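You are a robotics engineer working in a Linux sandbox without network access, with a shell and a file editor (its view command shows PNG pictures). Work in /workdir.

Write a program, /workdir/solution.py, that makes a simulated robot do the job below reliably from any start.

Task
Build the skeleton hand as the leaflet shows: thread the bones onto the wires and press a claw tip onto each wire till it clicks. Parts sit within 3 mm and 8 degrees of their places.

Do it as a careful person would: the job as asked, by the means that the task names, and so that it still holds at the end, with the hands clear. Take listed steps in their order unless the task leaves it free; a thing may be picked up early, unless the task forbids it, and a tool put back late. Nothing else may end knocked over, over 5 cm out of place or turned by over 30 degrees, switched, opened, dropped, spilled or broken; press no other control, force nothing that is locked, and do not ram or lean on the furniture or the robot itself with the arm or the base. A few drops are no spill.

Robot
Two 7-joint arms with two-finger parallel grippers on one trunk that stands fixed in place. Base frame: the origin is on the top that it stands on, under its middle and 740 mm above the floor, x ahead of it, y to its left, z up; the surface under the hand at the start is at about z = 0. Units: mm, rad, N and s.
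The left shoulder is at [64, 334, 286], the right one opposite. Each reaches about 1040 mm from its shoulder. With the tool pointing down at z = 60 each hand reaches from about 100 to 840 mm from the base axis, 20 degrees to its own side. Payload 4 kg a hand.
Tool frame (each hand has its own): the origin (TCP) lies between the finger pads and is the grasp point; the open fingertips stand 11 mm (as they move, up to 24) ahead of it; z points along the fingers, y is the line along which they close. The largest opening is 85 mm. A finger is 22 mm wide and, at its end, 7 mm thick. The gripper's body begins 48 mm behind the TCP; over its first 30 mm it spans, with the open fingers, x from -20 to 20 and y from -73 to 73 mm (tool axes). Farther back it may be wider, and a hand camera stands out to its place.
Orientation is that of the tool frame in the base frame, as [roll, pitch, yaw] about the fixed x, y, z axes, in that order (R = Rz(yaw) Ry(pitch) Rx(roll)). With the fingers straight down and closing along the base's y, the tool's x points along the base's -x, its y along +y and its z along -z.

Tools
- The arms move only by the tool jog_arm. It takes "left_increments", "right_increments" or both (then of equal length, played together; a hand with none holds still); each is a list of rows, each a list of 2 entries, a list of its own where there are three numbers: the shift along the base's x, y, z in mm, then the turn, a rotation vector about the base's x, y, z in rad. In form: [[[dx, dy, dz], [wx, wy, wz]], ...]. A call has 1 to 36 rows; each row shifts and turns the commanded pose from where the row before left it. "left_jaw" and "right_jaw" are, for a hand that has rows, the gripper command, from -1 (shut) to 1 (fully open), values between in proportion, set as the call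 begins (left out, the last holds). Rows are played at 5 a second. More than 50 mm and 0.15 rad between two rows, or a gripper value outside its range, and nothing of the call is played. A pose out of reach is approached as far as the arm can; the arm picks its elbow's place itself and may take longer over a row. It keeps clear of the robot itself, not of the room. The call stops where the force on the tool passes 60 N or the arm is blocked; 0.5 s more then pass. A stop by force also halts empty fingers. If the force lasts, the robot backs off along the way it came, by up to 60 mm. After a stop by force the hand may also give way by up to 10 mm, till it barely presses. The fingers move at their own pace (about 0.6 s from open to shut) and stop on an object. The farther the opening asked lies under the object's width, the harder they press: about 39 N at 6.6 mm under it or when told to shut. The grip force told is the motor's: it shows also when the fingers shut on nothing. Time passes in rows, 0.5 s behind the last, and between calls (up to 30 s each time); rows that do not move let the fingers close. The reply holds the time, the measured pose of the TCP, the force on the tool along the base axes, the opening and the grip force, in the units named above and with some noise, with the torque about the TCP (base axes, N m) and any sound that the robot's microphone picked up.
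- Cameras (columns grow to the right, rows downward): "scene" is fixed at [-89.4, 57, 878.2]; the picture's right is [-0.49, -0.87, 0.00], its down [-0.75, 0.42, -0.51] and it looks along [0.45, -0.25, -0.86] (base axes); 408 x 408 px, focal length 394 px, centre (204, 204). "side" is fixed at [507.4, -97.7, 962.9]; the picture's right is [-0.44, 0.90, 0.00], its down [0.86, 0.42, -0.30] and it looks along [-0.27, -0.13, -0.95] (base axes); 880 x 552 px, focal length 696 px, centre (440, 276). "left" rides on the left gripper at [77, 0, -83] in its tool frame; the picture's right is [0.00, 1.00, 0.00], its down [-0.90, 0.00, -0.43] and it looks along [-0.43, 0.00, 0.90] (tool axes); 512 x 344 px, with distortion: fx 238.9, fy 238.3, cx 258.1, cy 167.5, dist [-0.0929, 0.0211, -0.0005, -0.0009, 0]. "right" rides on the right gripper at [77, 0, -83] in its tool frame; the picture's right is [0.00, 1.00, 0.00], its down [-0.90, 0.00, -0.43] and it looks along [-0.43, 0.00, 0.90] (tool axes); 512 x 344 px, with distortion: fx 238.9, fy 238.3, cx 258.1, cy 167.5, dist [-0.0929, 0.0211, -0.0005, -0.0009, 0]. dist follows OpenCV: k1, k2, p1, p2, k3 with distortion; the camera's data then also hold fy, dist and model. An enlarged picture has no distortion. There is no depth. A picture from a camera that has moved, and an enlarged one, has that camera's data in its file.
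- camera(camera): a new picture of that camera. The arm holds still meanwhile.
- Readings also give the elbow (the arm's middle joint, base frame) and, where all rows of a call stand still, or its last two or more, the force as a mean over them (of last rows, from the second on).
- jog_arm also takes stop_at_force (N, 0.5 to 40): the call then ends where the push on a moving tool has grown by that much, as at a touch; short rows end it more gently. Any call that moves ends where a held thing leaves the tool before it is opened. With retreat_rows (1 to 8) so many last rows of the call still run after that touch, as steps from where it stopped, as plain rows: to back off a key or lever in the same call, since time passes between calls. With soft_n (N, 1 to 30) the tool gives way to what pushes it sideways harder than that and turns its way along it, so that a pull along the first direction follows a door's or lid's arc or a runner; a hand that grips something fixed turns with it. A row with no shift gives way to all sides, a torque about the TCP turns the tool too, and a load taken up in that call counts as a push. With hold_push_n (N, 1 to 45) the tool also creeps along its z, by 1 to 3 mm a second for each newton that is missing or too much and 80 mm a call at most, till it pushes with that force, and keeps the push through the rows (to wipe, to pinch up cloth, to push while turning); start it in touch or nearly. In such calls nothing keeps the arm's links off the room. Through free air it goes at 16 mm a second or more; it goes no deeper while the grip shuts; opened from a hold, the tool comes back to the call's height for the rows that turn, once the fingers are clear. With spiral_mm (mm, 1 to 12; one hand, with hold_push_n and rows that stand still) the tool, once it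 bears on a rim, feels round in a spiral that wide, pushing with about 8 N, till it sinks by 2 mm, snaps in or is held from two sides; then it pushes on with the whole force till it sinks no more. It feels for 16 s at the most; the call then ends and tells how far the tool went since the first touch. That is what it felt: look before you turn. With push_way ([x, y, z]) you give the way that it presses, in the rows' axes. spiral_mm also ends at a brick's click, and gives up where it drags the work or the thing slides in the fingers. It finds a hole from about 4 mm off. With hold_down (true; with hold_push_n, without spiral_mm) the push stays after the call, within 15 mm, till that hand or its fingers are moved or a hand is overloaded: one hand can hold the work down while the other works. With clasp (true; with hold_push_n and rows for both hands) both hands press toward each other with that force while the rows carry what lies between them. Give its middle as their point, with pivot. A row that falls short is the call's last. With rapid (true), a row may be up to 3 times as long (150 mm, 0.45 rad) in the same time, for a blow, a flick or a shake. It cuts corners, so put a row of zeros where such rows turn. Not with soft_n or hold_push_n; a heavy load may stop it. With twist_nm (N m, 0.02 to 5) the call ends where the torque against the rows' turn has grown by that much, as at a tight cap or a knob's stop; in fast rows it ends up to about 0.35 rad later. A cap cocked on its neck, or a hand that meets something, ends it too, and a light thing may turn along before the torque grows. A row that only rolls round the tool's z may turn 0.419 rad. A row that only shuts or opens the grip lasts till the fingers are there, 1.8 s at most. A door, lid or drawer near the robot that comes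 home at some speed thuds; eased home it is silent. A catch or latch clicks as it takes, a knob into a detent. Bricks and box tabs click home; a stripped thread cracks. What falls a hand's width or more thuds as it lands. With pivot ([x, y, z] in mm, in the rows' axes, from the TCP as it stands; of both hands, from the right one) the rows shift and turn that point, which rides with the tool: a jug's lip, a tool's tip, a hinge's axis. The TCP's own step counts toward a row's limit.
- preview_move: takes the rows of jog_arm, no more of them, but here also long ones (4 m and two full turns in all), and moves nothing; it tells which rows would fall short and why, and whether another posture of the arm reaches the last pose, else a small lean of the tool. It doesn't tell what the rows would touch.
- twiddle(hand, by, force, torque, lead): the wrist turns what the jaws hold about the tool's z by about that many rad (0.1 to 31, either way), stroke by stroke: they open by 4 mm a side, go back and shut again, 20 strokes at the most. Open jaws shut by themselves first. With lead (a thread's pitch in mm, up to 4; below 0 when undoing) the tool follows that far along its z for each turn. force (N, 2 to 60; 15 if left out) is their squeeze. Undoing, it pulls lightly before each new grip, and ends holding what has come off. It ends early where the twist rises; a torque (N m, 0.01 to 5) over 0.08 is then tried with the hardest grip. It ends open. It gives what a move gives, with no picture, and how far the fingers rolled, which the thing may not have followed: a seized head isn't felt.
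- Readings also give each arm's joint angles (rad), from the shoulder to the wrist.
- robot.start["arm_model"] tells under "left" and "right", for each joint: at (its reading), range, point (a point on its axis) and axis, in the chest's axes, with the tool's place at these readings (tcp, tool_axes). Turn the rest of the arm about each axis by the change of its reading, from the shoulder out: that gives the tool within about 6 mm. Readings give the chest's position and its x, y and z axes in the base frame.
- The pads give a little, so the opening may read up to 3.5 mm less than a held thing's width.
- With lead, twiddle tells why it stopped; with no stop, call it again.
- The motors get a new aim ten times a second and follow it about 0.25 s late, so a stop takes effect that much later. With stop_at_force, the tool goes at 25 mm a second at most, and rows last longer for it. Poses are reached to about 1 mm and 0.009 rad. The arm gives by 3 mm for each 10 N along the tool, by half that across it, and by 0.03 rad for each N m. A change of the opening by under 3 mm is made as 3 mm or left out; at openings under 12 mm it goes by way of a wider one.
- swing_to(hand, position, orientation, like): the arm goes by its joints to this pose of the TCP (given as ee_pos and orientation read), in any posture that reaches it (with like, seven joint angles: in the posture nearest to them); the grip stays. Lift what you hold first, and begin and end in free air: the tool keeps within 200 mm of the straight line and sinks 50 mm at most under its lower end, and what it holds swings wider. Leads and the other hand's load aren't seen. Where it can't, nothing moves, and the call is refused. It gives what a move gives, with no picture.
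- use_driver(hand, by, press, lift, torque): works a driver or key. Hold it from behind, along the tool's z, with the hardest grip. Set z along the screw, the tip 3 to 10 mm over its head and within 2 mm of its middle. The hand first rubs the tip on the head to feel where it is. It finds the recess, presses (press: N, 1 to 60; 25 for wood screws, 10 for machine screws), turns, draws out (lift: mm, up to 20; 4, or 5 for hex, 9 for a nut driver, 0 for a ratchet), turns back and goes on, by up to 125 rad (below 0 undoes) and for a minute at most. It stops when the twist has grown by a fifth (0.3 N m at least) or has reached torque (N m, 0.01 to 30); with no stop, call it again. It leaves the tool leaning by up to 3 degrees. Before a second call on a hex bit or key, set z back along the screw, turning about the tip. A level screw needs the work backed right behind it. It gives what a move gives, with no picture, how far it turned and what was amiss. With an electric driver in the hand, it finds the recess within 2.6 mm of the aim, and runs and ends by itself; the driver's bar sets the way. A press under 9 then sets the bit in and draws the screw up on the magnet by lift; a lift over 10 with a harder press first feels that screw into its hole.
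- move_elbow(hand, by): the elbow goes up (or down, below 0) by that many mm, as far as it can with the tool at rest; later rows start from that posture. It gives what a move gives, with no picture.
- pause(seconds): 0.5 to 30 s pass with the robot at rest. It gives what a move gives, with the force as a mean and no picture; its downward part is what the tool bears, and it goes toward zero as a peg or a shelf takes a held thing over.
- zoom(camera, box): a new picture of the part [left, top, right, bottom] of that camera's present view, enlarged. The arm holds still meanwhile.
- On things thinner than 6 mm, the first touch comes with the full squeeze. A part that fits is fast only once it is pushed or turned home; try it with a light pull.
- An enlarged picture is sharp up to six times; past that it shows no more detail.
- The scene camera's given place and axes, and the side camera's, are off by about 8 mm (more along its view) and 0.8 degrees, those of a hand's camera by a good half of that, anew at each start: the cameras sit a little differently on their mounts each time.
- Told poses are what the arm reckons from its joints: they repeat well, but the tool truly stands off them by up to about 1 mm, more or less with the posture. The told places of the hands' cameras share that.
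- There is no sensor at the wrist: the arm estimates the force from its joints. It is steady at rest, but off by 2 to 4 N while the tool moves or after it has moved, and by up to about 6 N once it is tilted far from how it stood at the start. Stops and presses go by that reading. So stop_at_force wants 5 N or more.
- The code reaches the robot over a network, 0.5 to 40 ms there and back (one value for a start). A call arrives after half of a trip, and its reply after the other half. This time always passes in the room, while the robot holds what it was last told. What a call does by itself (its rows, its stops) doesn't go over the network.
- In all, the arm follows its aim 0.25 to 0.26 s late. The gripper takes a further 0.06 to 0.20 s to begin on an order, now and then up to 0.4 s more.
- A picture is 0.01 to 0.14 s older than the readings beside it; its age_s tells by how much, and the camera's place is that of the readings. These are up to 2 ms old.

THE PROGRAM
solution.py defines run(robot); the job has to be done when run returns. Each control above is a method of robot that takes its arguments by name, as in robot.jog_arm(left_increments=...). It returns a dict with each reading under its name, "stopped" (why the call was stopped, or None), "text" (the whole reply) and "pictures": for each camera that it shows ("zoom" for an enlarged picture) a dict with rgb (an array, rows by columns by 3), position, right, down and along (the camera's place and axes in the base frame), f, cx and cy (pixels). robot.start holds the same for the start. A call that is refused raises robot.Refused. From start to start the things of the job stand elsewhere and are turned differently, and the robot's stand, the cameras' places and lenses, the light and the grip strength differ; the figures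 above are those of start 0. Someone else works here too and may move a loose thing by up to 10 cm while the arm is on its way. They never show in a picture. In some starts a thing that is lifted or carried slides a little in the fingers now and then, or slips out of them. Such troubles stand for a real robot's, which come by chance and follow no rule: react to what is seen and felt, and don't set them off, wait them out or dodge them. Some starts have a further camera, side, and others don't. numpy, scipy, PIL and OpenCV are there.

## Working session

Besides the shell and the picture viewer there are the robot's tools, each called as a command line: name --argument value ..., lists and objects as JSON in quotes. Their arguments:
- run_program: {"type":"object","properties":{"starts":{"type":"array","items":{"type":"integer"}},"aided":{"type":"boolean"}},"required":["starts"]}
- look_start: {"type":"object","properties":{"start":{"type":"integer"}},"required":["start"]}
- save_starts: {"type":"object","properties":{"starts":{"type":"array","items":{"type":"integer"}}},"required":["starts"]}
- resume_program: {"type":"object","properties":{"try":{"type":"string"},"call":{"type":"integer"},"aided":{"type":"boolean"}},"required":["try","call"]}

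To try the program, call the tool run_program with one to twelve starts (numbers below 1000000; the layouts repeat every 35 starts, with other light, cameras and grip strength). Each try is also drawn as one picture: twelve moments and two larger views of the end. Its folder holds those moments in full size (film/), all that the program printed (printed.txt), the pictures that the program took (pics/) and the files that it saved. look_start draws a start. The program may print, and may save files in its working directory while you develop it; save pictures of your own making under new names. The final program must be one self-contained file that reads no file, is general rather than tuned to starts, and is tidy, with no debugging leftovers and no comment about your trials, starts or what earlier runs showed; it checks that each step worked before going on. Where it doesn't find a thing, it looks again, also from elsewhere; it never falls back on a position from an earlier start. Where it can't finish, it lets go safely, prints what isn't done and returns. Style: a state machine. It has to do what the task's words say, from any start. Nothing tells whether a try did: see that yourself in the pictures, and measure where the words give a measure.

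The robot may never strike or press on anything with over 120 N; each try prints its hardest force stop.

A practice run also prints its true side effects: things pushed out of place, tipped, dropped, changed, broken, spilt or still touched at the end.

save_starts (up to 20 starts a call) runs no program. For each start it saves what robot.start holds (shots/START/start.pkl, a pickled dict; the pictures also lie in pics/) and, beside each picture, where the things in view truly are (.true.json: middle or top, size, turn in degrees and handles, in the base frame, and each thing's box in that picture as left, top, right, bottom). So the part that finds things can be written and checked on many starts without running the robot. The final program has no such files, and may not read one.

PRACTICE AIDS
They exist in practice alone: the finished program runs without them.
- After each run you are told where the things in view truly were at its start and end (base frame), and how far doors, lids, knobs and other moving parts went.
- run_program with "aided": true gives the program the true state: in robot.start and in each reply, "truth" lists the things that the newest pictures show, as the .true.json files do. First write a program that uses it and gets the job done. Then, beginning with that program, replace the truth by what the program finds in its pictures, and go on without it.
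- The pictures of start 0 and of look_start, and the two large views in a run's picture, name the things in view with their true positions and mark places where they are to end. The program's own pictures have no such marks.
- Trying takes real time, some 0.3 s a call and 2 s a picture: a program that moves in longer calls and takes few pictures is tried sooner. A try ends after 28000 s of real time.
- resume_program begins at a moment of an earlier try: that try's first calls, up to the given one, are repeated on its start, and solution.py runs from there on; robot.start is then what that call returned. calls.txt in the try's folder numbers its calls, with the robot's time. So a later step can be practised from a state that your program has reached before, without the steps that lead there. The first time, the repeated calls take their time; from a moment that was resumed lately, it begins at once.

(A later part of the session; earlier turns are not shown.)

```bash
cd /workdir && cat src/g_plans.py
```

```text
# ------------------------------------------------------------------ choosing grips and places

LEAST_TILT, MOST_TILT, STAND_LEAN = np.radians([-45, 55, 10])
FLOOR_GAP, POINT_DIP, NUDGE_HEIGHT = 0.6, 2.5, 2.5
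HOVER = 48.0
CLEAR_OPENING = 33.0
LEAST_DEPTH = 22.0
SIDE_LOOKS = ((-29.0, 29.0), (0.0, 56.0), (-56.0, 0.0))
PURPOSES = ("mount", "stand", "lay", "span", "shift", "pinch", "nudge")
SETTINGS_DOWN = {"mount": ("stand", "lay", "leave"), "stand": ("stand", "lay", "leave"),
                 "lay": ("lay", "stand", "leave"), "shift": ("lay", "stand", "leave"),
                 "span": ("leave",), "pinch": ("leave",)}
GRIP_TABLE = np.dtype([("tcp", float, 3), ("tool", float, (3, 3)), ("merit", float), ("width", float)])

Grip = collections.namedtuple("Grip", "hand tcp tool opening purpose stroke", defaults=[None])
Mounting = collections.namedtuple("Mounting", "merit tool tilt sides")


def righting_tilt(axis):
    """The tool's tilt that sets upright what lies along an axis of the tool frame."""
    return np.arctan2(axis[0], -axis[2])


def lowest_corner(tool):
    """How far the lower corner of the fingertips lies under the TCP."""
    return PAD_HALF_WIDTH * abs(tool[..., 2, 0]) - PAD_FRONT * tool[..., 2, 2]


def tcp_over(place, low, tool):
    """The TCP that brings the fingertips over a place, with their lower corner at the height `low`."""
    return (place - PAD_FRONT * tool[..., 2]) * LEVEL + (low + lowest_corner(tool))[..., None] * UP


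def grip_table(tcp, tool, merit, width):
    grips = np.zeros(len(tcp), GRIP_TABLE)
    grips["tcp"], grips["tool"], grips["merit"], grips["width"] = tcp, tool, merit, width
    return grips


def upright_grips(part, tilt):
    """Grips from above on a standing part."""
    yaw, height = lattice(circle(24), [4.0, 6.0] if part.kind is CLAW else [2.6, 10.5, 16.5]).T
    front, tools = part.place + (height[:, None] - part.kind.foot + 4 * abs(tilt)) * UP, tool_axes(yaw, tilt)
    return grip_table(front - PAD_FRONT * tools[:, :, 2], tools, -height / 3, 2 * part.kind.radius)


def cross_grips(part, to_stand):
    """Grips across a part's rim at any tilt: such as can stand it up, or any."""
    tables, skin = [np.zeros(0, GRIP_TABLE)], part.skin()[::3]
    ends = [part.axis] if part.kind is CLAW or part.stands else [part.axis, -part.axis]
    tilts = np.radians([55, 50, 45, 40, 35, 20, 10, 0, -10, -20, -35, -40, -45])
    for axis, flip, tilt in itertools.product(ends, circle(16 if part.stands else 2), tilts):
        yaw = azimuth(axis) + flip
        tool = tool_axes(yaw, tilt)
        upright = righting_tilt(axis @ tool)
        lean = upright - np.clip(upright, LEAST_TILT, MOST_TILT)
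        if to_stand and abs(lean) > STAND_LEAN:
            continue
        rim = part.place + np.linspace(*part.kind.rim, 5)[:, None] * axis
        lows = np.unique(np.maximum(rim[2, 2] - np.arange(3, 17, 1.5), part.bottom() + FLOOR_GAP))
        along, low = lattice(np.arange(-16, 16.1, 0.8), lows).T
        tcp = tcp_over(rim[2] + along[:, None] * heading(yaw), low, tool)
        on_pad = (rim - tcp[:, None]) @ tool
        hold = np.minimum(PAD_HALF_WIDTH - abs(on_pad[..., 0]), PAD_FRONT - on_pad[..., 2]).max(1)
        merit, good = np.minimum(hold, 6.5) - 2 * abs(tilt) - 0.02 * abs(along), hold > 2.4
        if to_stand:
            stood = tool_axes(0.0, upright - lean)
            up = tool @ stood[2]
            drop = (skin @ up).min() - tcp @ up + lowest_corner(stood)
            merit, good = merit - 8 * abs(lean) - 0.8 * np.maximum(drop - 1.2, 0) - abs(upright), good & (drop < 5)
        grips = grip_table(tcp, tool, merit, 2 * part.kind.radius)[good]
        tables.append(grips[np.argsort(-grips["merit"])[:5 if part.stands else 50:2]])
    return np.concatenate(tables)


def spanning_grips(part):
    """Grips from end to end on a lying part, which need no room beside it."""
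    along, is_claw = azimuth(part.axis), part.kind is CLAW
    ends = (part.skin() - part.place) @ heading(along)
    tilts = [0.0] if is_claw else [0, -0.25, 0.25, -0.5, 0.5]
    yaw, tilt, aside = lattice(along + circle(2) + np.pi / 2, tilts, np.arange(-6, 7, 3.0)).T
    middle, tools = part.place + (ends.max() + ends.min()) / 2 * heading(along), tool_axes(yaw, tilt)
    tcp = tcp_over(middle + aside[:, None] * heading(yaw), part.bottom() + FLOOR_GAP, tools)
    return grip_table(tcp, tools, -0.3 * abs(aside) - 4 * abs(tilt), np.ptp(ends))


def shifting_grips(part):
    """Grips that only serve to take a lying part out of a tight place: askew, shallow, or where it is thin."""
    tables, skin = [], part.skin()[::2]
    stations = np.arange(-8.7, 22, 4.35) if part.kind is CLAW else np.linspace(-1, 1, 7) * part.kind.rim[0]
    thinness = part.kind.radius - np.interp(stations, *part.kind.profile.T)
    stations = part.place + stations[:, None] * part.axis
    lows = part.bottom() + np.array([FLOOR_GAP, 3.5, 6.5])
    station, along, low = lattice(range(len(stations)), np.arange(-9, 10, 3.0), lows).T
    skews, tilts = np.radians([0, 15, -15, 30, -30, 45, -45]), np.radians([0, 12, -12, 28, -28])
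    for flip, skew, tilt in itertools.product(circle(2), skews, tilts):
        yaw = azimuth(part.axis) + flip + skew
        tool = tool_axes(yaw, tilt)
        tcp = tcp_over(stations[station.astype(int)] + along[:, None] * heading(yaw), low, tool)
        on_pad, between = (stations - tcp[:, None]) @ tool, (skin - tcp[:, None]) @ tool
        hold = np.sort(np.minimum(PAD_HALF_WIDTH - 2.5 - abs(on_pad[..., 0]), PAD_FRONT - on_pad[..., 2]))[:, -2]
        across = np.where(abs(between[..., 0]) < PAD_HALF_WIDTH + 3 + 20 * abs(tilt), between[..., 1], 0)
        tcp += (across.max(1) + across.min(1))[:, None] / 2 * tool[:, 1]
        merit = 1.5 * np.minimum(hold, 4) - 6 * abs(skew) - 3 * abs(tilt) - 0.15 * abs(along)
        merit -= 0.8 * np.where(abs(on_pad[..., 0]) < PAD_HALF_WIDTH, thinness, 9).min(1)
        tables.append(grip_table(tcp, tool, merit, np.ptp(across, axis=1))[hold > 1.8])
    return np.concatenate(tables)


def pinching_grips(part):
    """Grips with the very fingertips on a lying part's rim, rolled so that one finger can stay above a low edge."""
    axis = part.axis if part.kind is CLAW else heading(azimuth(part.axis))
    flip, tilt, roll, along, short = lattice(circle(2), [0, -0.25, 0.25], [0, -0.2, 0.2, -0.3, 0.3, -0.4, 0.4],
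                                             [0, -5, 5], np.arange(-2, 4.1, 0.75)).T
    yaw = azimuth(axis) + flip
    tools = turn(roll[:, None] * heading(yaw)) @ tool_axes(yaw, tilt)
    rim = part.place + np.mean(part.kind.rim) * axis * (part.kind is CLAW)
    tcp = rim + along[:, None] * tools[:, :, 0] - (PAD_FRONT + short)[:, None] * tools[:, :, 2]
    return grip_table(tcp, tools, -2 * short - 8 * abs(tilt) - 0.2 * abs(along), 2 * part.kind.radius)


def grips_for(purpose, part, mounting):
    """A table of the grips on a part that suit a purpose."""
    if purpose == "stand":
        return cross_grips(part, to_stand=True)
    if purpose == "mount" and part.stands and mounting:
        return upright_grips(part, mounting.tilt)
    if purpose == "mount" or part.stands:
        return np.zeros(0, GRIP_TABLE)
    if purpose == "lay":
        return cross_grips(part, to_stand=False)
    return {"span": spanning_grips, "shift": shifting_grips, "pinch": pinching_grips}[purpose](part)


class Bench:
    """What is known of the bench, and what the arms can do on it."""

    def __init__(self, arms):
        self.arms = arms
        self.walls, self.leaflets = (590.0, -415.0), None
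        self.boards = self.clutter = self.palm = None
        self.parts, self.known_mountings = [], {}
        self.shunned = {hand: [] for hand in HANDS}

    @property
    def bounds(self):
        """The least and the greatest x and y at which a part may lie."""
        return (20, self.walls[1] + 22), (self.walls[0] - 22, 600)

    def room(self, hand, heights, other_joints=None):
        other = self.arms[HANDS[hand == HANDS[0]]]
        for arm in self.arms.values():
            raise_disc(heights, arm.shoulder, 48, 345)
        q = PARKED * other.signs if other_joints is None else other_joints
        return Room(self.arms[hand], heights, self.walls, other.capsules(q), self.shunned[hand])

    def heights(self, without=None, clutter=True):
        """The height map; until the bench has been looked over, one that is higher than anything on it."""
        if self.palm is None:
            return np.where(MAP_X > 370, 275, 205).astype(np.float32)
        heights = np.max([self.leaflets, self.boards, self.clutter * clutter], axis=0)
        for body in self.parts + [self.palm]:
            if body is not without:
                heights_of(body, heights)
        return heights

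    def heights_round(self, wire):
        """The heights of all but one wire and what is on it."""
        return self.heights() * (np.hypot(MAP_X - self.palm.tip(wire)[0], MAP_Y - self.palm.tip(wire)[1]) > 21)

    def near(self, place, but=None):
        bodies = self.parts + [self.palm]
        return [body for body in bodies if body is not but and np.linalg.norm(body.place - place) < 180]

    def rested(self, part):
        """A part in the nearest pose in which it could be at rest."""
        axis, droop = part.axis, -CLAW_DROOP * (part.kind is CLAW)
        if axis[2] > 0.96:
            axis = UP
        elif abs(np.arcsin(axis[2]) - droop) < 0.12:
            axis = heading(azimuth(axis), droop)
        rested = Part(part.kind, part.place, axis)
        under = np.maximum(self.boards, heights_of(self.palm))[cells(rested.skin())]
        sink = min(rested.bottom() - np.r_[0, np.intersect1d(under, (BOARD_TOP, PALM_BASE[2]))], key=abs)
        rested.place[2] -= sink * (abs(sink) < 6.5)
        return rested

    def mountings(self, hand, wire):
        """The ways in which a hand can work over a wire, the best first."""
        whereabouts = tuple(np.round(np.r_[self.palm.place[:2] / 5, self.palm.yaw * 20]))
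        key = hand, wire, tuple(self.palm.stacks), whereabouts, len(self.shunned[hand])
        if key not in self.known_mountings:
            room = self.room(hand, self.heights_round(wire))
            flip, skew, tilt = lattice([0, np.pi], [0, -0.25, 0.25, -0.55, 0.55, -0.85, 0.85], [0, -0.2, 0.2]).T
            tools = tool_axes(self.palm.yaw + flip + skew, tilt)
            low = self.palm.tip(wire) - (LEAST_DEPTH - 3) * UP - PAD_FRONT * tools[:, :, 2]
            rise = self.clear_height() + 45 - low[0, 2]
            ease = room.ease(low, tools, CLEAR_OPENING, rise, 2)
            found = []
            for sides in SIDE_LOOKS:
                looks = [room.ease(low + rise * UP + side * tools[:, :, 1], tools, 20) for side in sides]
                least = np.min([ease] + looks, axis=0)
                merit = np.minimum(least, 0.4) - 0.6 * abs(skew) - 2 * abs(tilt) - 0.002 * abs(sum(sides))
                found += [Mounting(merit[i], tools[i], tilt[i], sides) for i in np.flatnonzero(least > 0.04)]
            self.known_mountings[key] = sorted(found, key=lambda mounting: -mounting.merit)
        return self.known_mountings[key]

    def clear_height(self):
        """The height of the palm with all that is on it."""
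        return max(max(self.palm.seat(wire)[2], self.palm.tip(wire)[2]) for wire in range(len(FINGERS)))

    def clearance(self, heights, places):
        """How far places lie from the nearest thing."""
        free = (heights == 0) & (MAP_X < self.walls[0] - 40) & (MAP_Y > self.walls[1] + 60)
        return CELL * cv2.distanceTransform(free.astype(np.uint8), cv2.DIST_L2, 5)[cells(places)]

    def spots(self, heights, origin):
        """Free places on the bench top, first those that are roomy and lie on the way from an origin to the palm."""
        spots = lattice(np.arange(130, 600, 22.0), np.arange(-648, 460, 22.0), [0.0])
        clearance = self.clearance(heights, spots)
        merit = np.minimum(clearance, 65) - 0.15 * np.maximum(260 - spots[:, 0], 0)
        merit -= np.linalg.norm(spots - self.palm.place, axis=1) / 18 + np.linalg.norm(spots - origin, axis=1) / 9
        order = np.argsort(-merit)
        return spots[order[clearance[order] > 34]]

    def setting_down(self, hand, part, held, purpose, wire):
        """The tool's pose to 'stand' or 'lay' a part where the next step can take it, or to 'leave' it; or None."""
        tilt = righting_tilt(held.axes[:, 2]) * (purpose != "leave")
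        if purpose == "lay":
            tilt -= np.sign(tilt) * (np.pi / 2 + CLAW_DROOP * (held.kind is CLAW))
        opening = np.ptp(held.skin()[:, 1]) + 15
        if not LEAST_TILT - 2 * STAND_LEAN < tilt < MOST_TILT + 2 * STAND_LEAN:
            return None
        tools = tool_axes(circle(16), np.clip(tilt, LEAST_TILT, MOST_TILT))
        offsets = max(lowest_corner(tools[0]), -(held.skin() @ tools[0, 2]).min()) * UP - tools @ held.place * LEVEL
        heights = self.heights(part)
        rooms = {name: self.room(name, heights) for name in HANDS}
        takers = [name for name in HANDS if purpose != "stand" or self.mountings(name, wire)]
        spots = self.spots(heights, part.place)
        for batch in (spots[i:i + 30] for i in range(0, min(len(spots), 600), 30)):
            tcp, tool = (batch[:, None] + offsets).reshape(-1, 3), np.tile(tools, (len(batch), 1, 1))
            ease = rooms[hand].ease(tcp + 2 * UP, tool, max(opening, CLEAR_OPENING), HOVER, 6).reshape(len(batch), -1)
            if ease.max() < 0.1:
                continue
            place = np.repeat(batch, len(tools), axis=0)
            if purpose == "stand":
                after = place + 28 * UP, tool_axes(np.tile(circle(16), len(batch)))
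            else:
                tool_after = tool_axes(azimuth(tool @ held.axes[:, 2]), MOST_TILT)
                after = place + 12 * UP - PAD_FRONT * tool_after[:, :, 2], tool_after
            if purpose != "leave":
                then = [rooms[name].ease(*after, 40, HOVER, 8) - 0.1 * (name != hand) for name in takers]
                then = np.max(then + [0 * tcp[:, 0]], 0).reshape(ease.shape)
                ease = np.minimum(ease, np.sort(then)[:, -4, None] if purpose == "stand" else then)
            if ease.max() >= 0.1:
                merit = np.where(ease < 0.1, -9, np.minimum(ease, 0.45))
                best = np.argmax(merit - 0.006 * np.arange(len(batch))[:, None])
                return tcp[best], tool[best]
        return None

    def nudging(self, hand, part, clutter):
        """The best stroke by which the shut fingertips can push a part to where it has more room; or None."""
        heights, skin = self.heights(part, clutter), part.skin()[::7]
        way, length, quarter, tilt, aside = lattice(circle(24), [26.0, 45.0, 70.0, 105.0], circle(4), [0, -0.3, 0.3],
                                                    [0, -6, 6, -12, 12]).T
        ahead, across, tools = heading(way), heading(way + np.pi / 2), tool_axes(way + quarter, tilt)
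        strokes = length[:, None] * ahead
        buried = np.array([(heights[cells(skin + share * strokes[:, None])] > skin[:, 2] + 1).mean(1)
                           for share in np.linspace(0, 1, 8)])
        clearance = np.minimum(self.clearance(heights, part.place + np.vstack([np.zeros(3), strokes])), 42)
        tips = finger_skin(0)[finger_skin(0)[:, 2] > 6] @ np.swapaxes(tools, 1, 2)
        height = part.bottom() + NUDGE_HEIGHT - tips[..., 2].min(1)
        met = abs(across @ (skin - part.place).T - aside[:, None]) < PAD_HALF_WIDTH + 3
        behind = dot(tips, ahead[:, None]).max(1) + (met * (ahead @ (part.place - skin).T)).max(1) + 2
        tcp = (part.place - behind[:, None] * ahead + aside[:, None] * across) * LEVEL + height[:, None] * UP
        merit = clearance[1:] - 0.1 * length - 6 * abs(tilt) - 0.5 * abs(aside) + 3 * abs(np.sin(quarter))
        merit += 3 * np.sin(part.failures * (way + 1)) - 8 * (part.kind is CLAW) * (ahead @ part.axis < -0.7)
        room, good = self.room(hand, heights), np.flatnonzero(buried.max(0) < buried[0] + 0.04)
        for share in np.linspace(0, 1, 6):
            if len(good):
                ease = room.ease(tcp[good] + share * strokes[good], tools[good], 0, HOVER)
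                merit[good] += 4 * np.minimum(ease, 0.3)
                good = good[ease > 0.03]
        best = max(good, key=merit.__getitem__, default=None)
        return None if best is None else Grip(hand, tcp[best], tools[best], 0, "nudge", strokes[best])

    def grip(self, hand, part, purpose, wire, posture=None, clutter=True):
        """The best grip by which a hand can take a part for one of the PURPOSES; or None."""
        if purpose == "nudge":
            return self.nudging(hand, part, clutter)
        mounting = next(iter(self.mountings(hand, wire)), None)
        grips = grips_for(purpose, part, mounting)
        if not len(grips):
            return None
        room = self.room(hand, self.heights(part, clutter))
        floor = min(self.boards[cells(part.place)], BOARD_TOP) if part.bottom() > BOARD_TOP / 2 else 0
        grips["tcp"][:, 2] = np.maximum(grips["tcp"][:, 2], floor + FLOOR_GAP + lowest_corner(grips["tool"]))
        ease = room.ease(grips["tcp"], grips["tool"], grips["width"], HOVER)
        grips, ease = grips[ease > 0.03], ease[ease > 0.03]
        if not len(grips):
            return None
        tcp, tools, merit, width = (grips[column] for column in GRIP_TABLE.names)
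        openings, roominess = np.zeros((2, len(grips)))
        for level, (extra, spare) in enumerate(((7, 0), (11, 0), (15, 0), (15, 4)), 1):
            fits = np.flatnonzero(roominess == level - 1)
            if len(fits):
                fits = fits[room.ease(tcp[fits], tools[fits], width[fits] + extra, 0, spare) > 0]
                openings[fits], roominess[fits] = width[fits] + extra, level
        variety = np.sin(int(part.failures) * (azimuth(tools[:, :, 1]) - 0.6))
        merit = merit + 1.2 * roominess + 8 * np.minimum(ease, 0.35) + 1.5 * variety
        if posture is None and mounting:
            posture = room.arm.posture(self.palm.tip(wire) + 40 * UP, mounting.tool)
        if posture is not None:
            merit -= 0.4 * abs(room.arm.inverse(tcp, tools)[0] - posture).max(1)
        tried = set()
        for best in np.argsort(-merit):
            tilt = round(tools[best, 2, 0], 2)
            if roominess[best] and tilt not in tried and len(tried) < 4:
                held = part.gripped(tcp[best], tools[best])
                if purpose == "mount" or self.setting_down(hand, part, held, SETTINGS_DOWN[purpose][0], wire):
                    dip = POINT_DIP * (purpose == "span" and part.kind is CLAW)
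                    return Grip(hand, tcp[best] - dip * UP, tools[best], openings[best], purpose)
                tried.add(tilt)
        return None

    def viewpoints(self, hand, target, aside, above, count, opening, posture, but=None):
        """Poses from which the hand's camera sees a point from different sides, the last one near a posture."""
        room = self.room(hand, self.heights())
        yaw, tilt, side, level, ahead = lattice(circle(12), [0, -0.35, 0.35], [-1, 1, 0], [0, 1, 2], [45, 0]).T
        tools = tool_axes(yaw, tilt)
        rays = np.einsum("nij,nj->ni", tools, np.c_[ahead, side * aside, -above - 60 * level])
        tcp = target + rays - tools @ CAMERA_PLACE
        ease = room.ease(tcp, tools, opening, 0, 14)
        sight_lines = target + np.linspace(0.12, 1, 60)[:, None] * rays[:, None]
        blocked = self.room(hand, self.heights(but)).above(sight_lines, 8) < 0
        merit = 3 * np.minimum(ease, 0.3) + 0.6 * abs(side) - 2 * abs(tilt) - 0.5 * level + 0.004 * ahead - 3 * blocked
        q, rays = room.arm.inverse(tcp, tools)[0], unit(rays)
        merit = np.where(ease > 0.03, merit, -99) - 0.5 * abs(q - posture).max(1)
        chosen = [merit.argmax()]
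        while len(chosen) < count:
            apart = np.linalg.norm(rays[:, None] - rays[chosen], axis=2).min(1)
            chosen.append(np.argmax(merit + 8 * np.minimum(apart, 0.38) - 0.4 * abs(q - q[chosen[-1]]).max(1)))
        if merit[chosen].min() < -50:
            raise Trouble("there is no place to look from")
        return [(tcp[i], tools[i]) for i in chosen[::-1]]
```

run_program --starts '[16,19,28,31,32,33,34,0]'

```text
start 16: the program ran to its end; ended at 1409 s after 978 calls; force stops 1, the hardest at 100 N; side effects: none; picture: runs/028_start16/film.png
truly, at the start (base frame, mm): bony palm middle [304.0, -190.0, 87.0], turned -93.0 degrees; long finger bone middle [240.0, 48.0, 21.0], turned 120.0 degrees; long finger bone middle [424.0, -478.0, 21.0], turned 178.0 degrees; long finger bone middle [206.0, -98.0, 21.0], turned 54.0 degrees; long finger bone middle [248.0, -450.0, 21.0], turned 148.0 degrees; long finger bone middle [324.0, -518.0, 21.0], turned -174.0 degrees; short finger bone middle [189.0, 53.0, 14.0], turned 172.0 degrees; short finger bone middle [184.0, -163.0, 14.0], turned -43.0 degrees; short finger bone middle [186.0, -274.0, 14.0], turned -22.0 degrees; short finger bone middle [421.0, -263.0, 14.0], turned -152.0 degrees; claw tip middle [358.0, -56.0, 7.0], turned -23.0 degrees; claw tip middle [199.0, -415.0, 7.0], turned -65.0 degrees; claw tip middle [231.0, -232.0, 7.0], turned -31.0 degrees; claw tip middle [303.0, -378.0, 19.0], turned -132.0 degrees; claw tip middle [464.0, -481.0, 7.0], turned 99.0 degrees; leaflet middle [563.0, -197.0, 133.0], turned -90.0 degrees
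truly, at the end (base frame, mm): bony palm middle [304.0, -190.0, 87.0], turned -93.0 degrees; long finger bone middle [301.0, -258.0, 98.0], turned 41.0 degrees; long finger bone middle [306.0, -157.0, 109.0], turned -141.0 degrees; long finger bone middle [308.0, -120.0, 79.0], turned 56.0 degrees; long finger bone middle [304.0, -192.0, 115.0], turned -126.0 degrees; long finger bone middle [302.0, -225.0, 110.0], turned -114.0 degrees; short finger bone middle [304.0, -192.0, 150.0], turned 79.0 degrees; short finger bone middle [301.0, -258.0, 133.0], turned -26.0 degrees; short finger bone middle [302.0, -225.0, 145.0], turned -108.0 degrees; short finger bone middle [306.0, -158.0, 144.0], turned -160.0 degrees; claw tip middle [302.0, -225.0, 176.0], turned -176.0 degrees; claw tip middle [300.0, -258.0, 164.0], turned 137.0 degrees; claw tip middle [308.0, -120.0, 119.0], turned 102.0 degrees; claw tip middle [304.0, -191.0, 181.0], turned -138.0 degrees; claw tip middle [306.0, -158.0, 177.0], turned 137.0 degrees
set_down: stopped in row 16 (left hand): the held thing left the tool; the commanded pose is now the measured one
set_down: stopped in row 4 (left hand): the held thing left the tool; the commanded pose is now the measured one
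pick: stopped in row 1 (left hand): the force on the tool passed its limit at 100 N (the readings are from after the stop); the commanded pose is now the measured one
The hand is built.

start 19: the program ran to its end; ended at 1630 s after 1095 calls; force stops 0; side effects: none; picture: runs/028_start19/film.png
truly, at the start (base frame, mm): bony palm middle [244.0, -100.0, 87.0], turned 85.0 degrees; long finger bone middle [251.0, 27.0, 21.0], turned -97.0 degrees; long finger bone middle [353.0, -89.0, 21.0], turned -69.0 degrees; long finger bone middle [122.0, 94.0, 21.0], turned 138.0 degrees; long finger bone middle [163.0, -406.0, 21.0], turned -170.0 degrees; long finger bone middle [133.0, -292.0, 21.0], turned 124.0 degrees; short finger bone middle [189.0, 85.0, 26.0], turned 85.0 degrees; short finger bone middle [127.0, -155.0, 14.0], turned 168.0 degrees; short finger bone middle [263.0, 200.0, 14.0], turned -42.0 degrees; short finger bone middle [265.0, -368.0, 14.0], turned 120.0 degrees; claw tip middle [126.0, -204.0, 7.0], turned -78.0 degrees; claw tip middle [250.0, -258.0, 19.0], turned -133.0 degrees; claw tip middle [88.0, 65.0, 7.0], turned 116.0 degrees; claw tip middle [302.0, -253.0, 18.0], turned 51.0 degrees; claw tip middle [394.0, -380.0, 7.0], turned 13.0 degrees; leaflet middle [481.0, -100.0, 133.0], turned -90.0 degrees
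truly, at the end (base frame, mm): bony palm middle [244.0, -101.0, 87.0], turned 85.0 degrees; long finger bone middle [250.0, -34.0, 98.0], turned 108.0 degrees; long finger bone middle [238.0, -172.0, 79.0], turned -19.0 degrees; long finger bone middle [242.0, -134.0, 109.0], turned -161.0 degrees; long finger bone middle [244.0, -101.0, 115.0], turned 77.0 degrees; long finger bone middle [247.0, -67.0, 110.0], turned -29.0 degrees; short finger bone middle [242.0, -134.0, 144.0], turned 64.0 degrees; short finger bone middle [250.0, -34.0, 133.0], turned -166.0 degrees; short finger bone middle [247.0, -67.0, 145.0], turned -73.0 degrees; short finger bone middle [245.0, -101.0, 150.0], turned -164.0 degrees; claw tip middle [247.0, -66.0, 176.0], turned -86.0 degrees; claw tip middle [244.0, -101.0, 181.0], turned -82.0 degrees; claw tip middle [250.0, -34.0, 164.0], turned 144.0 degrees; claw tip middle [238.0, -172.0, 119.0], turned 114.0 degrees; claw tip middle [241.0, -134.0, 177.0], turned 136.0 degrees
The hand is built.

start 28: the program ran to its end; ended at 1189 s after 901 calls; force stops 0; side effects: none; picture: runs/028_start28/film.png
truly, at the start (base frame, mm): bony palm middle [160.0, -158.0, 87.0], turned -74.0 degrees; long finger bone middle [370.0, -204.0, 21.0], turned -36.0 degrees; long finger bone middle [340.0, -72.0, 21.0], turned -129.0 degrees; long finger bone middle [364.0, 163.0, 21.0], turned -48.0 degrees; long finger bone middle [396.0, -257.0, 21.0], turned 144.0 degrees; long finger bone middle [316.0, -275.0, 21.0], turned 140.0 degrees; short finger bone middle [295.0, -126.0, 14.0], turned -66.0 degrees; short finger bone middle [262.0, -308.0, 26.0], turned 33.0 degrees; short finger bone middle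 [289.0, -177.0, 14.0], turned -101.0 degrees; short finger bone middle [328.0, -185.0, 14.0], turned -85.0 degrees; claw tip middle [302.0, 211.0, 7.0], turned -169.0 degrees; claw tip middle [391.0, -400.0, 7.0], turned 107.0 degrees; claw tip middle [183.0, 33.0, 7.0], turned 76.0 degrees; claw tip middle [262.0, -438.0, 7.0], turned -165.0 degrees; claw tip middle [357.0, -22.0, 7.0], turned -30.0 degrees; leaflet middle [530.0, -133.0, 133.0], turned -91.0 degrees
truly, at the end (base frame, mm): bony palm middle [160.0, -158.0, 87.0], turned -74.0 degrees; long finger bone middle [150.0, -126.0, 109.0], turned -51.0 degrees; long finger bone middle [178.0, -223.0, 98.0], turned -155.0 degrees; long finger bone middle [160.0, -159.0, 115.0], turned -144.0 degrees; long finger bone middle [169.0, -191.0, 110.0], turned -140.0 degrees; long finger bone middle [140.0, -90.0, 79.0], turned 160.0 degrees; short finger bone middle [151.0, -126.0, 144.0], turned -97.0 degrees; short finger bone middle [160.0, -159.0, 150.0], turned -7.0 degrees; short finger bone middle [178.0, -223.0, 133.0], turned -132.0 degrees; short finger bone middle [169.0, -192.0, 145.0], turned -94.0 degrees; claw tip middle [160.0, -159.0, 181.0], turned 32.0 degrees; claw tip middle [150.0, -126.0, 175.0], turned 99.0 degrees; claw tip middle [140.0, -89.0, 118.0], turned 71.0 degrees; claw tip middle [169.0, -191.0, 176.0], turned -141.0 degrees; claw tip middle [179.0, -223.0, 164.0], turned -141.0 degrees
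The hand is built.

start 31: the program ran to its end; ended at 1157 s after 927 calls; force stops 0; side effects: none; picture: runs/028_start31/film.png
truly, at the start (base frame, mm): bony palm middle [341.0, -85.0, 87.0], turned -89.0 degrees; long finger bone middle [246.0, 117.0, 21.0], turned 57.0 degrees; long finger bone middle [490.0, -253.0, 33.0], turned -41.0 degrees; long finger bone middle [477.0, -92.0, 21.0], turned -163.0 degrees; long finger bone middle [230.0, -164.0, 21.0], turned -27.0 degrees; long finger bone middle [478.0, -142.0, 21.0], turned 123.0 degrees; short finger bone middle [231.0, -60.0, 14.0], turned -58.0 degrees; short finger bone middle [261.0, -7.0, 14.0], turned -9.0 degrees; short finger bone middle [483.0, 214.0, 14.0], turned -171.0 degrees; short finger bone middle [365.0, -246.0, 26.0], turned -180.0 degrees; claw tip middle [422.0, 37.0, 7.0], turned 128.0 degrees; claw tip middle [318.0, -346.0, 7.0], turned -108.0 degrees; claw tip middle [406.0, 234.0, 7.0], turned -122.0 degrees; claw tip middle [412.0, -340.0, 7.0], turned -81.0 degrees; claw tip middle [485.0, -345.0, 7.0], turned -114.0 degrees; drying board middle [397.0, -245.0, 10.0], turned -90.0 degrees
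truly, at the end (base frame, mm): bony palm middle [412.0, -85.0, 87.0], turned -92.0 degrees; long finger bone middle [410.0, -120.0, 110.0], turned -6.0 degrees; long finger bone middle [413.0, -52.0, 109.0], turned 7.0 degrees; long finger bone middle [411.0, -86.0, 115.0], turned 145.0 degrees; long finger bone middle [414.0, -15.0, 79.0], turned -30.0 degrees; long finger bone middle [408.0, -153.0, 98.0], turned 65.0 degrees; short finger bone middle [410.0, -120.0, 145.0], turned -43.0 degrees; short finger bone middle [413.0, -52.0, 144.0], turned 7.0 degrees; short finger bone middle [411.0, -86.0, 150.0], turned -170.0 degrees; short finger bone middle [408.0, -153.0, 133.0], turned 179.0 degrees; claw tip middle [411.0, -86.0, 181.0], turned 20.0 degrees; claw tip middle [413.0, -52.0, 175.0], turned -142.0 degrees; claw tip middle [410.0, -120.0, 176.0], turned 96.0 degrees; claw tip middle [415.0, -14.0, 118.0], turned 148.0 degrees; claw tip middle [408.0, -153.0, 164.0], turned 162.0 degrees
The hand is built.

start 32: the program ran to its end; ended at 1035 s after 794 calls; force stops 0; side effects: none; picture: runs/028_start32/film.png
truly, at the start (base frame, mm): bony palm middle [233.0, -32.0, 87.0], turned -88.0 degrees; long finger bone middle [370.0, -4.0, 21.0], turned -153.0 degrees; long finger bone middle [341.0, -341.0, 21.0], turned -59.0 degrees; long finger bone middle [380.0, -70.0, 21.0], turned -10.0 degrees; long finger bone middle [397.0, -131.0, 21.0], turned 114.0 degrees; long finger bone middle [338.0, -90.0, 21.0], turned 129.0 degrees; short finger bone middle [132.0, -24.0, 14.0], turned 45.0 degrees; short finger bone middle [289.0, -359.0, 14.0], turned -70.0 degrees; short finger bone middle [162.0, 200.0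, 14.0], turned 145.0 degrees; short finger bone middle [195.0, -323.0, 14.0], turned -100.0 degrees; claw tip middle [304.0, 175.0, 19.0], turned -27.0 degrees; claw tip middle [253.0, -162.0, 18.0], turned 99.0 degrees; claw tip middle [393.0, 233.0, 7.0], turned -13.0 degrees; claw tip middle [155.0, -297.0, 7.0], turned -40.0 degrees; claw tip middle [202.0, -291.0, 7.0], turned 72.0 degrees; leaflet middle [531.0, -50.0, 133.0], turned -90.0 degrees
truly, at the end (base frame, mm): bony palm middle [233.0, -33.0, 87.0], turned -89.0 degrees; long finger bone middle [234.0, -101.0, 98.0], turned -156.0 degrees; long finger bone middle [232.0, -34.0, 115.0], turned 5.0 degrees; long finger bone middle [232.0, 0.0, 109.0], turned 9.0 degrees; long finger bone middle [234.0, -68.0, 110.0], turned 163.0 degrees; long finger bone middle [231.0, 38.0, 79.0], turned 158.0 degrees; short finger bone middle [233.0, -68.0, 145.0], turned -179.0 degrees; short finger bone middle [232.0, -34.0, 150.0], turned -101.0 degrees; short finger bone middle [234.0, -101.0, 133.0], turned 160.0 degrees; short finger bone middle [231.0, 0.0, 144.0], turned 122.0 degrees; claw tip middle [232.0, 0.0, 175.0], turned 30.0 degrees; claw tip middle [234.0, -101.0, 164.0], turned 46.0 degrees; claw tip middle [233.0, -34.0, 181.0], turned -126.0 degrees; claw tip middle [231.0, 38.0, 118.0], turned 158.0 degrees; claw tip middle [233.0, -67.0, 176.0], turned 116.0 degrees
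The hand is built.

start 33: the program ran to its end; ended at 1369 s after 1335 calls; force stops 0; side effects: sh pegs right tipped; picture: runs/028_start33/film.png
truly, at the start (base frame, mm): bony palm middle [401.0, -103.0, 87.0], turned -19.0 degrees; long finger bone middle [264.0, -182.0, 21.0], turned 151.0 degrees; long finger bone middle [466.0, -320.0, 34.0], turned 115.0 degrees; long finger bone middle [492.0, 7.0, 33.0], turned 66.0 degrees; long finger bone middle [349.0, -431.0, 21.0], turned 151.0 degrees; long finger bone middle [298.0, -409.0, 21.0], turned -54.0 degrees; short finger bone middle [232.0, -59.0, 14.0], turned -31.0 degrees; short finger bone middle [318.0, -228.0, 14.0], turned 132.0 degrees; short finger bone middle [382.0, 202.0, 10.0], turned -75.0 degrees; short finger bone middle [233.0, -289.0, 14.0], turned -114.0 degrees; claw tip middle [272.0, 20.0, 7.0], turned 16.0 degrees; claw tip middle [457.0, -284.0, 7.0], turned -81.0 degrees; claw tip middle [464.0, -235.0, 7.0], turned -13.0 degrees; claw tip middle [409.0, -386.0, 19.0], turned 61.0 degrees; claw tip middle [360.0, -283.0, 7.0], turned -69.0 degrees; drying board middle [397.0, -345.0, 10.0], turned -90.0 degrees
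truly, at the end (base frame, mm): bony palm middle [402.0, -103.0, 87.0], turned -20.0 degrees; long finger bone middle [466.0, -125.0, 98.0], turned -149.0 degrees; long finger bone middle [525.0, -451.0, 21.0], turned 136.0 degrees; long finger bone middle [336.0, -78.0, 79.0], turned 93.0 degrees; long finger bone middle [371.0, -91.0, 109.0], turned -154.0 degrees; long finger bone middle [298.0, -409.0, 21.0], turned -54.0 degrees; short finger bone middle [232.0, -59.0, 14.0], turned -31.0 degrees; short finger bone middle [318.0, -228.0, 14.0], turned 132.0 degrees; short finger bone middle [382.0, 202.0, 10.0], turned -75.0 degrees; short finger bone middle [233.0, -289.0, 14.0], turned -114.0 degrees; claw tip middle [272.0, 20.0, 7.0], turned 16.0 degrees; claw tip middle [457.0, -284.0, 7.0], turned -81.0 degrees; claw tip middle [464.0, -235.0, 7.0], turned -12.0 degrees; claw tip middle [454.0, -409.0, 7.0], turned 169.0 degrees; claw tip middle [360.0, -283.0, 7.0], turned -69.0 degrees
Not done: the long bone of the ring finger.
Not done: the long bone of the middle finger.
Not done: the short bone of the little finger.
Not done: the short bone of the index finger.
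Not done: the short bone of the ring finger.
Not done: the short bone of the middle finger.
Not done: the claw tip of the thumb.
Not done: the claw tip of the little finger.
Not done: the claw tip of the index finger.
Not done: the claw tip of the ring finger.
Not done: the claw tip of the middle finger.

start 34: the program ran to its end; ended at 1209 s after 909 calls; force stops 0; side effects: none; picture: runs/028_start34/film.png
truly, at the start (base frame, mm): bony palm middle [394.0, -179.0, 87.0], turned 85.0 degrees; long finger bone middle [366.0, -319.0, 21.0], turned -166.0 degrees; long finger bone middle [296.0, -318.0, 21.0], turned -168.0 degrees; long finger bone middle [222.0, 40.0, 21.0], turned 46.0 degrees; long finger bone middle [445.0, -462.0, 21.0], turned 5.0 degrees; long finger bone middle [358.0, -481.0, 21.0], turned -109.0 degrees; short finger bone middle [362.0, -45.0, 26.0], turned -153.0 degrees; short finger bone middle [213.0, -158.0, 14.0], turned 99.0 degrees; short finger bone middle [443.0, -1.0, 26.0], turned 16.0 degrees; short finger bone middle [490.0, -467.0, 14.0], turned 87.0 degrees; claw tip middle [298.0, -20.0, 19.0], turned -64.0 degrees; claw tip middle [263.0, -157.0, 7.0], turned 47.0 degrees; claw tip middle [188.0, -60.0, 7.0], turned -166.0 degrees; claw tip middle [182.0, -294.0, 7.0], turned 133.0 degrees; claw tip middle [274.0, -424.0, 19.0], turned -92.0 degrees; leaflet middle [574.0, -171.0, 133.0], turned -91.0 degrees
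truly, at the end (base frame, mm): bony palm middle [394.0, -179.0, 87.0], turned 84.0 degrees; long finger bone middle [387.0, -250.0, 79.0], turned -144.0 degrees; long finger bone middle [402.0, -112.0, 98.0], turned -144.0 degrees; long finger bone middle [391.0, -212.0, 109.0], turned -5.0 degrees; long finger bone middle [398.0, -145.0, 110.0], turned -45.0 degrees; long finger bone middle [395.0, -178.0, 115.0], turned -95.0 degrees; short finger bone middle [402.0, -112.0, 133.0], turned -143.0 degrees; short finger bone middle [391.0, -212.0, 144.0], turned 152.0 degrees; short finger bone middle [398.0, -144.0, 145.0], turned 106.0 degrees; short finger bone middle [395.0, -179.0, 150.0], turned 144.0 degrees; claw tip middle [391.0, -212.0, 175.0], turned -77.0 degrees; claw tip middle [401.0, -111.0, 164.0], turned 61.0 degrees; claw tip middle [398.0, -144.0, 176.0], turned 159.0 degrees; claw tip middle [394.0, -178.0, 181.0], turned -177.0 degrees; claw tip middle [387.0, -250.0, 118.0], turned 128.0 degrees
The hand is built.

start 0: the program ran to its end; ended at 1101 s after 792 calls; force stops 0; side effects: none; picture: runs/028_start0/film.png
truly, at the start (base frame, mm): bony palm middle [297.0, -195.0, 87.0], turned -90.0 degrees; long finger bone middle [217.0, -144.0, 21.0], turned -39.0 degrees; long finger bone middle [207.0, -332.0, 21.0], turned 56.0 degrees; long finger bone middle [415.0, -210.0, 21.0], turned 117.0 degrees; long finger bone middle [340.0, -323.0, 21.0], turned 40.0 degrees; long finger bone middle [380.0, -258.0, 21.0], turned 156.0 degrees; short finger bone middle [210.0, -34.0, 14.0], turned -168.0 degrees; short finger bone middle [199.0, -236.0, 14.0], turned -9.0 degrees; short finger bone middle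 [454.0, -101.0, 14.0], turned -85.0 degrees; short finger bone middle [222.0, -405.0, 14.0], turned 158.0 degrees; claw tip middle [417.0, -81.0, 7.0], turned 30.0 degrees; claw tip middle [434.0, -169.0, 7.0], turned -82.0 degrees; claw tip middle [299.0, -65.0, 7.0], turned -112.0 degrees; claw tip middle [497.0, -487.0, 7.0], turned -11.0 degrees; claw tip middle [170.0, -394.0, 7.0], turned -159.0 degrees; drying board middle [347.0, -395.0, 10.0], turned -90.0 degrees
truly, at the end (base frame, mm): bony palm middle [296.0, -195.0, 87.0], turned -90.0 degrees; long finger bone middle [296.0, -124.0, 79.0], turned 44.0 degrees; long finger bone middle [296.0, -196.0, 115.0], turned 23.0 degrees; long finger bone middle [296.0, -162.0, 109.0], turned 134.0 degrees; long finger bone middle [296.0, -230.0, 110.0], turned 36.0 degrees; long finger bone middle [296.0, -263.0, 98.0], turned -157.0 degrees; short finger bone middle [296.0, -230.0, 145.0], turned -87.0 degrees; short finger bone middle [296.0, -263.0, 133.0], turned 6.0 degrees; short finger bone middle [296.0, -162.0, 144.0], turned 7.0 degrees; short finger bone middle [296.0, -196.0, 150.0], turned 177.0 degrees; claw tip middle [296.0, -263.0, 164.0], turned -90.0 degrees; claw tip middle [296.0, -124.0, 118.0], turned -154.0 degrees; claw tip middle [296.0, -195.0, 182.0], turned 107.0 degrees; claw tip middle [296.0, -230.0, 176.0], turned 67.0 degrees; claw tip middle [296.0, -162.0, 175.0], turned 114.0 degrees
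The hand is built.
```

```bash
cd /workdir && cat lv && grep -n "force on the tool passed" runs/028_start16/log.txt | head; wc -l runs/028_start33/log.txt; ls runs/028_start33/snap | tr '\n' ' '
```

```text
#!/bin/bash
# lv run from to : compact log between call numbers
awk -v a=$2 -v b=$3 '/^\[/{n=substr($1,2)+0} n>=a&&n<=b' runs/$1/log.txt | grep -v "fills\|^END" | sed 's/stopped in row/row/; s/(\(right\|left\) hand): the force on the tool changed[^[]*/T /; s/; the comma[^[]*//; s/ cpu .*//; s/  */ /g; s/\[ /[/g' | cut -c1-${W:-170}
696:     move 811 [348.0, -62.2, 44.2] F [-2.2, 0.2, 3.0] w 0.0 corner 19.9 stopped in row 1 (left hand): the force on the tool passed its limit a 
697:   TROUBLE stopped in row 1 (left hand): the force on the tool passed its limit at 100 N (the readings are from after the stop); the commanded pose is now the measured one [348.  -62.2  44.2] [ 0.84  0.75 -0.14  1.7   0.14  0.7   1.73]
375 runs/028_start33/log.txt
0002_survey.pkl 0094_choose.pkl 0098_pick.pkl 0108_carry.pkl 0122_check.pkl 0126_choose.pkl 0130_pick.pkl 0138_carry.pkl 0153_check.pkl 0157_choose.pkl 0163_pick.pkl 0173_carry.pkl 0177_survey.pkl 0259_carry.pkl 0259_choose.pkl 0272_carry.pkl 0285_carry.pkl 0296_carry.pkl 0309_carry.pkl 0319_choose.pkl 0323_search.pkl 0331_choose.pkl 0335_pick.pkl 0345_carry.pkl 0359_check.pkl 0363_choose.pkl 0367_pick.pkl 0374_carry.pkl 0386_choose.pkl 0390_pick.pkl 0398_carry.pkl 0406_survey.pkl 0488_carry.pkl 0488_choose.pkl 0492_survey.pkl 0574_carry.pkl 0574_choose.pkl 0578_survey.pkl 0660_carry.pkl 0660_choose.pkl 0664_survey.pkl 0746_carry.pkl 0746_choose.pkl 0750_survey.pkl 0832_carry.pkl 0832_choose.pkl 0843_choose.pkl 0847_pick.pkl 0857_carry.pkl 0865_survey.pkl 0947_carry.pkl 0947_choose.pkl 0951_survey.pkl 1033_carry.pkl 1033_choose.pkl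 1037_survey.pkl 1119_carry.pkl 1119_choose.pkl 1123_survey.pkl 1205_carry.pkl 1205_choose.pkl 1209_survey.pkl 1291_carry.pkl 1291_choose.pkl 1304_choose.pkl 1308_pick.pkl 1318_carry.pkl 1326_survey.pkl 
```

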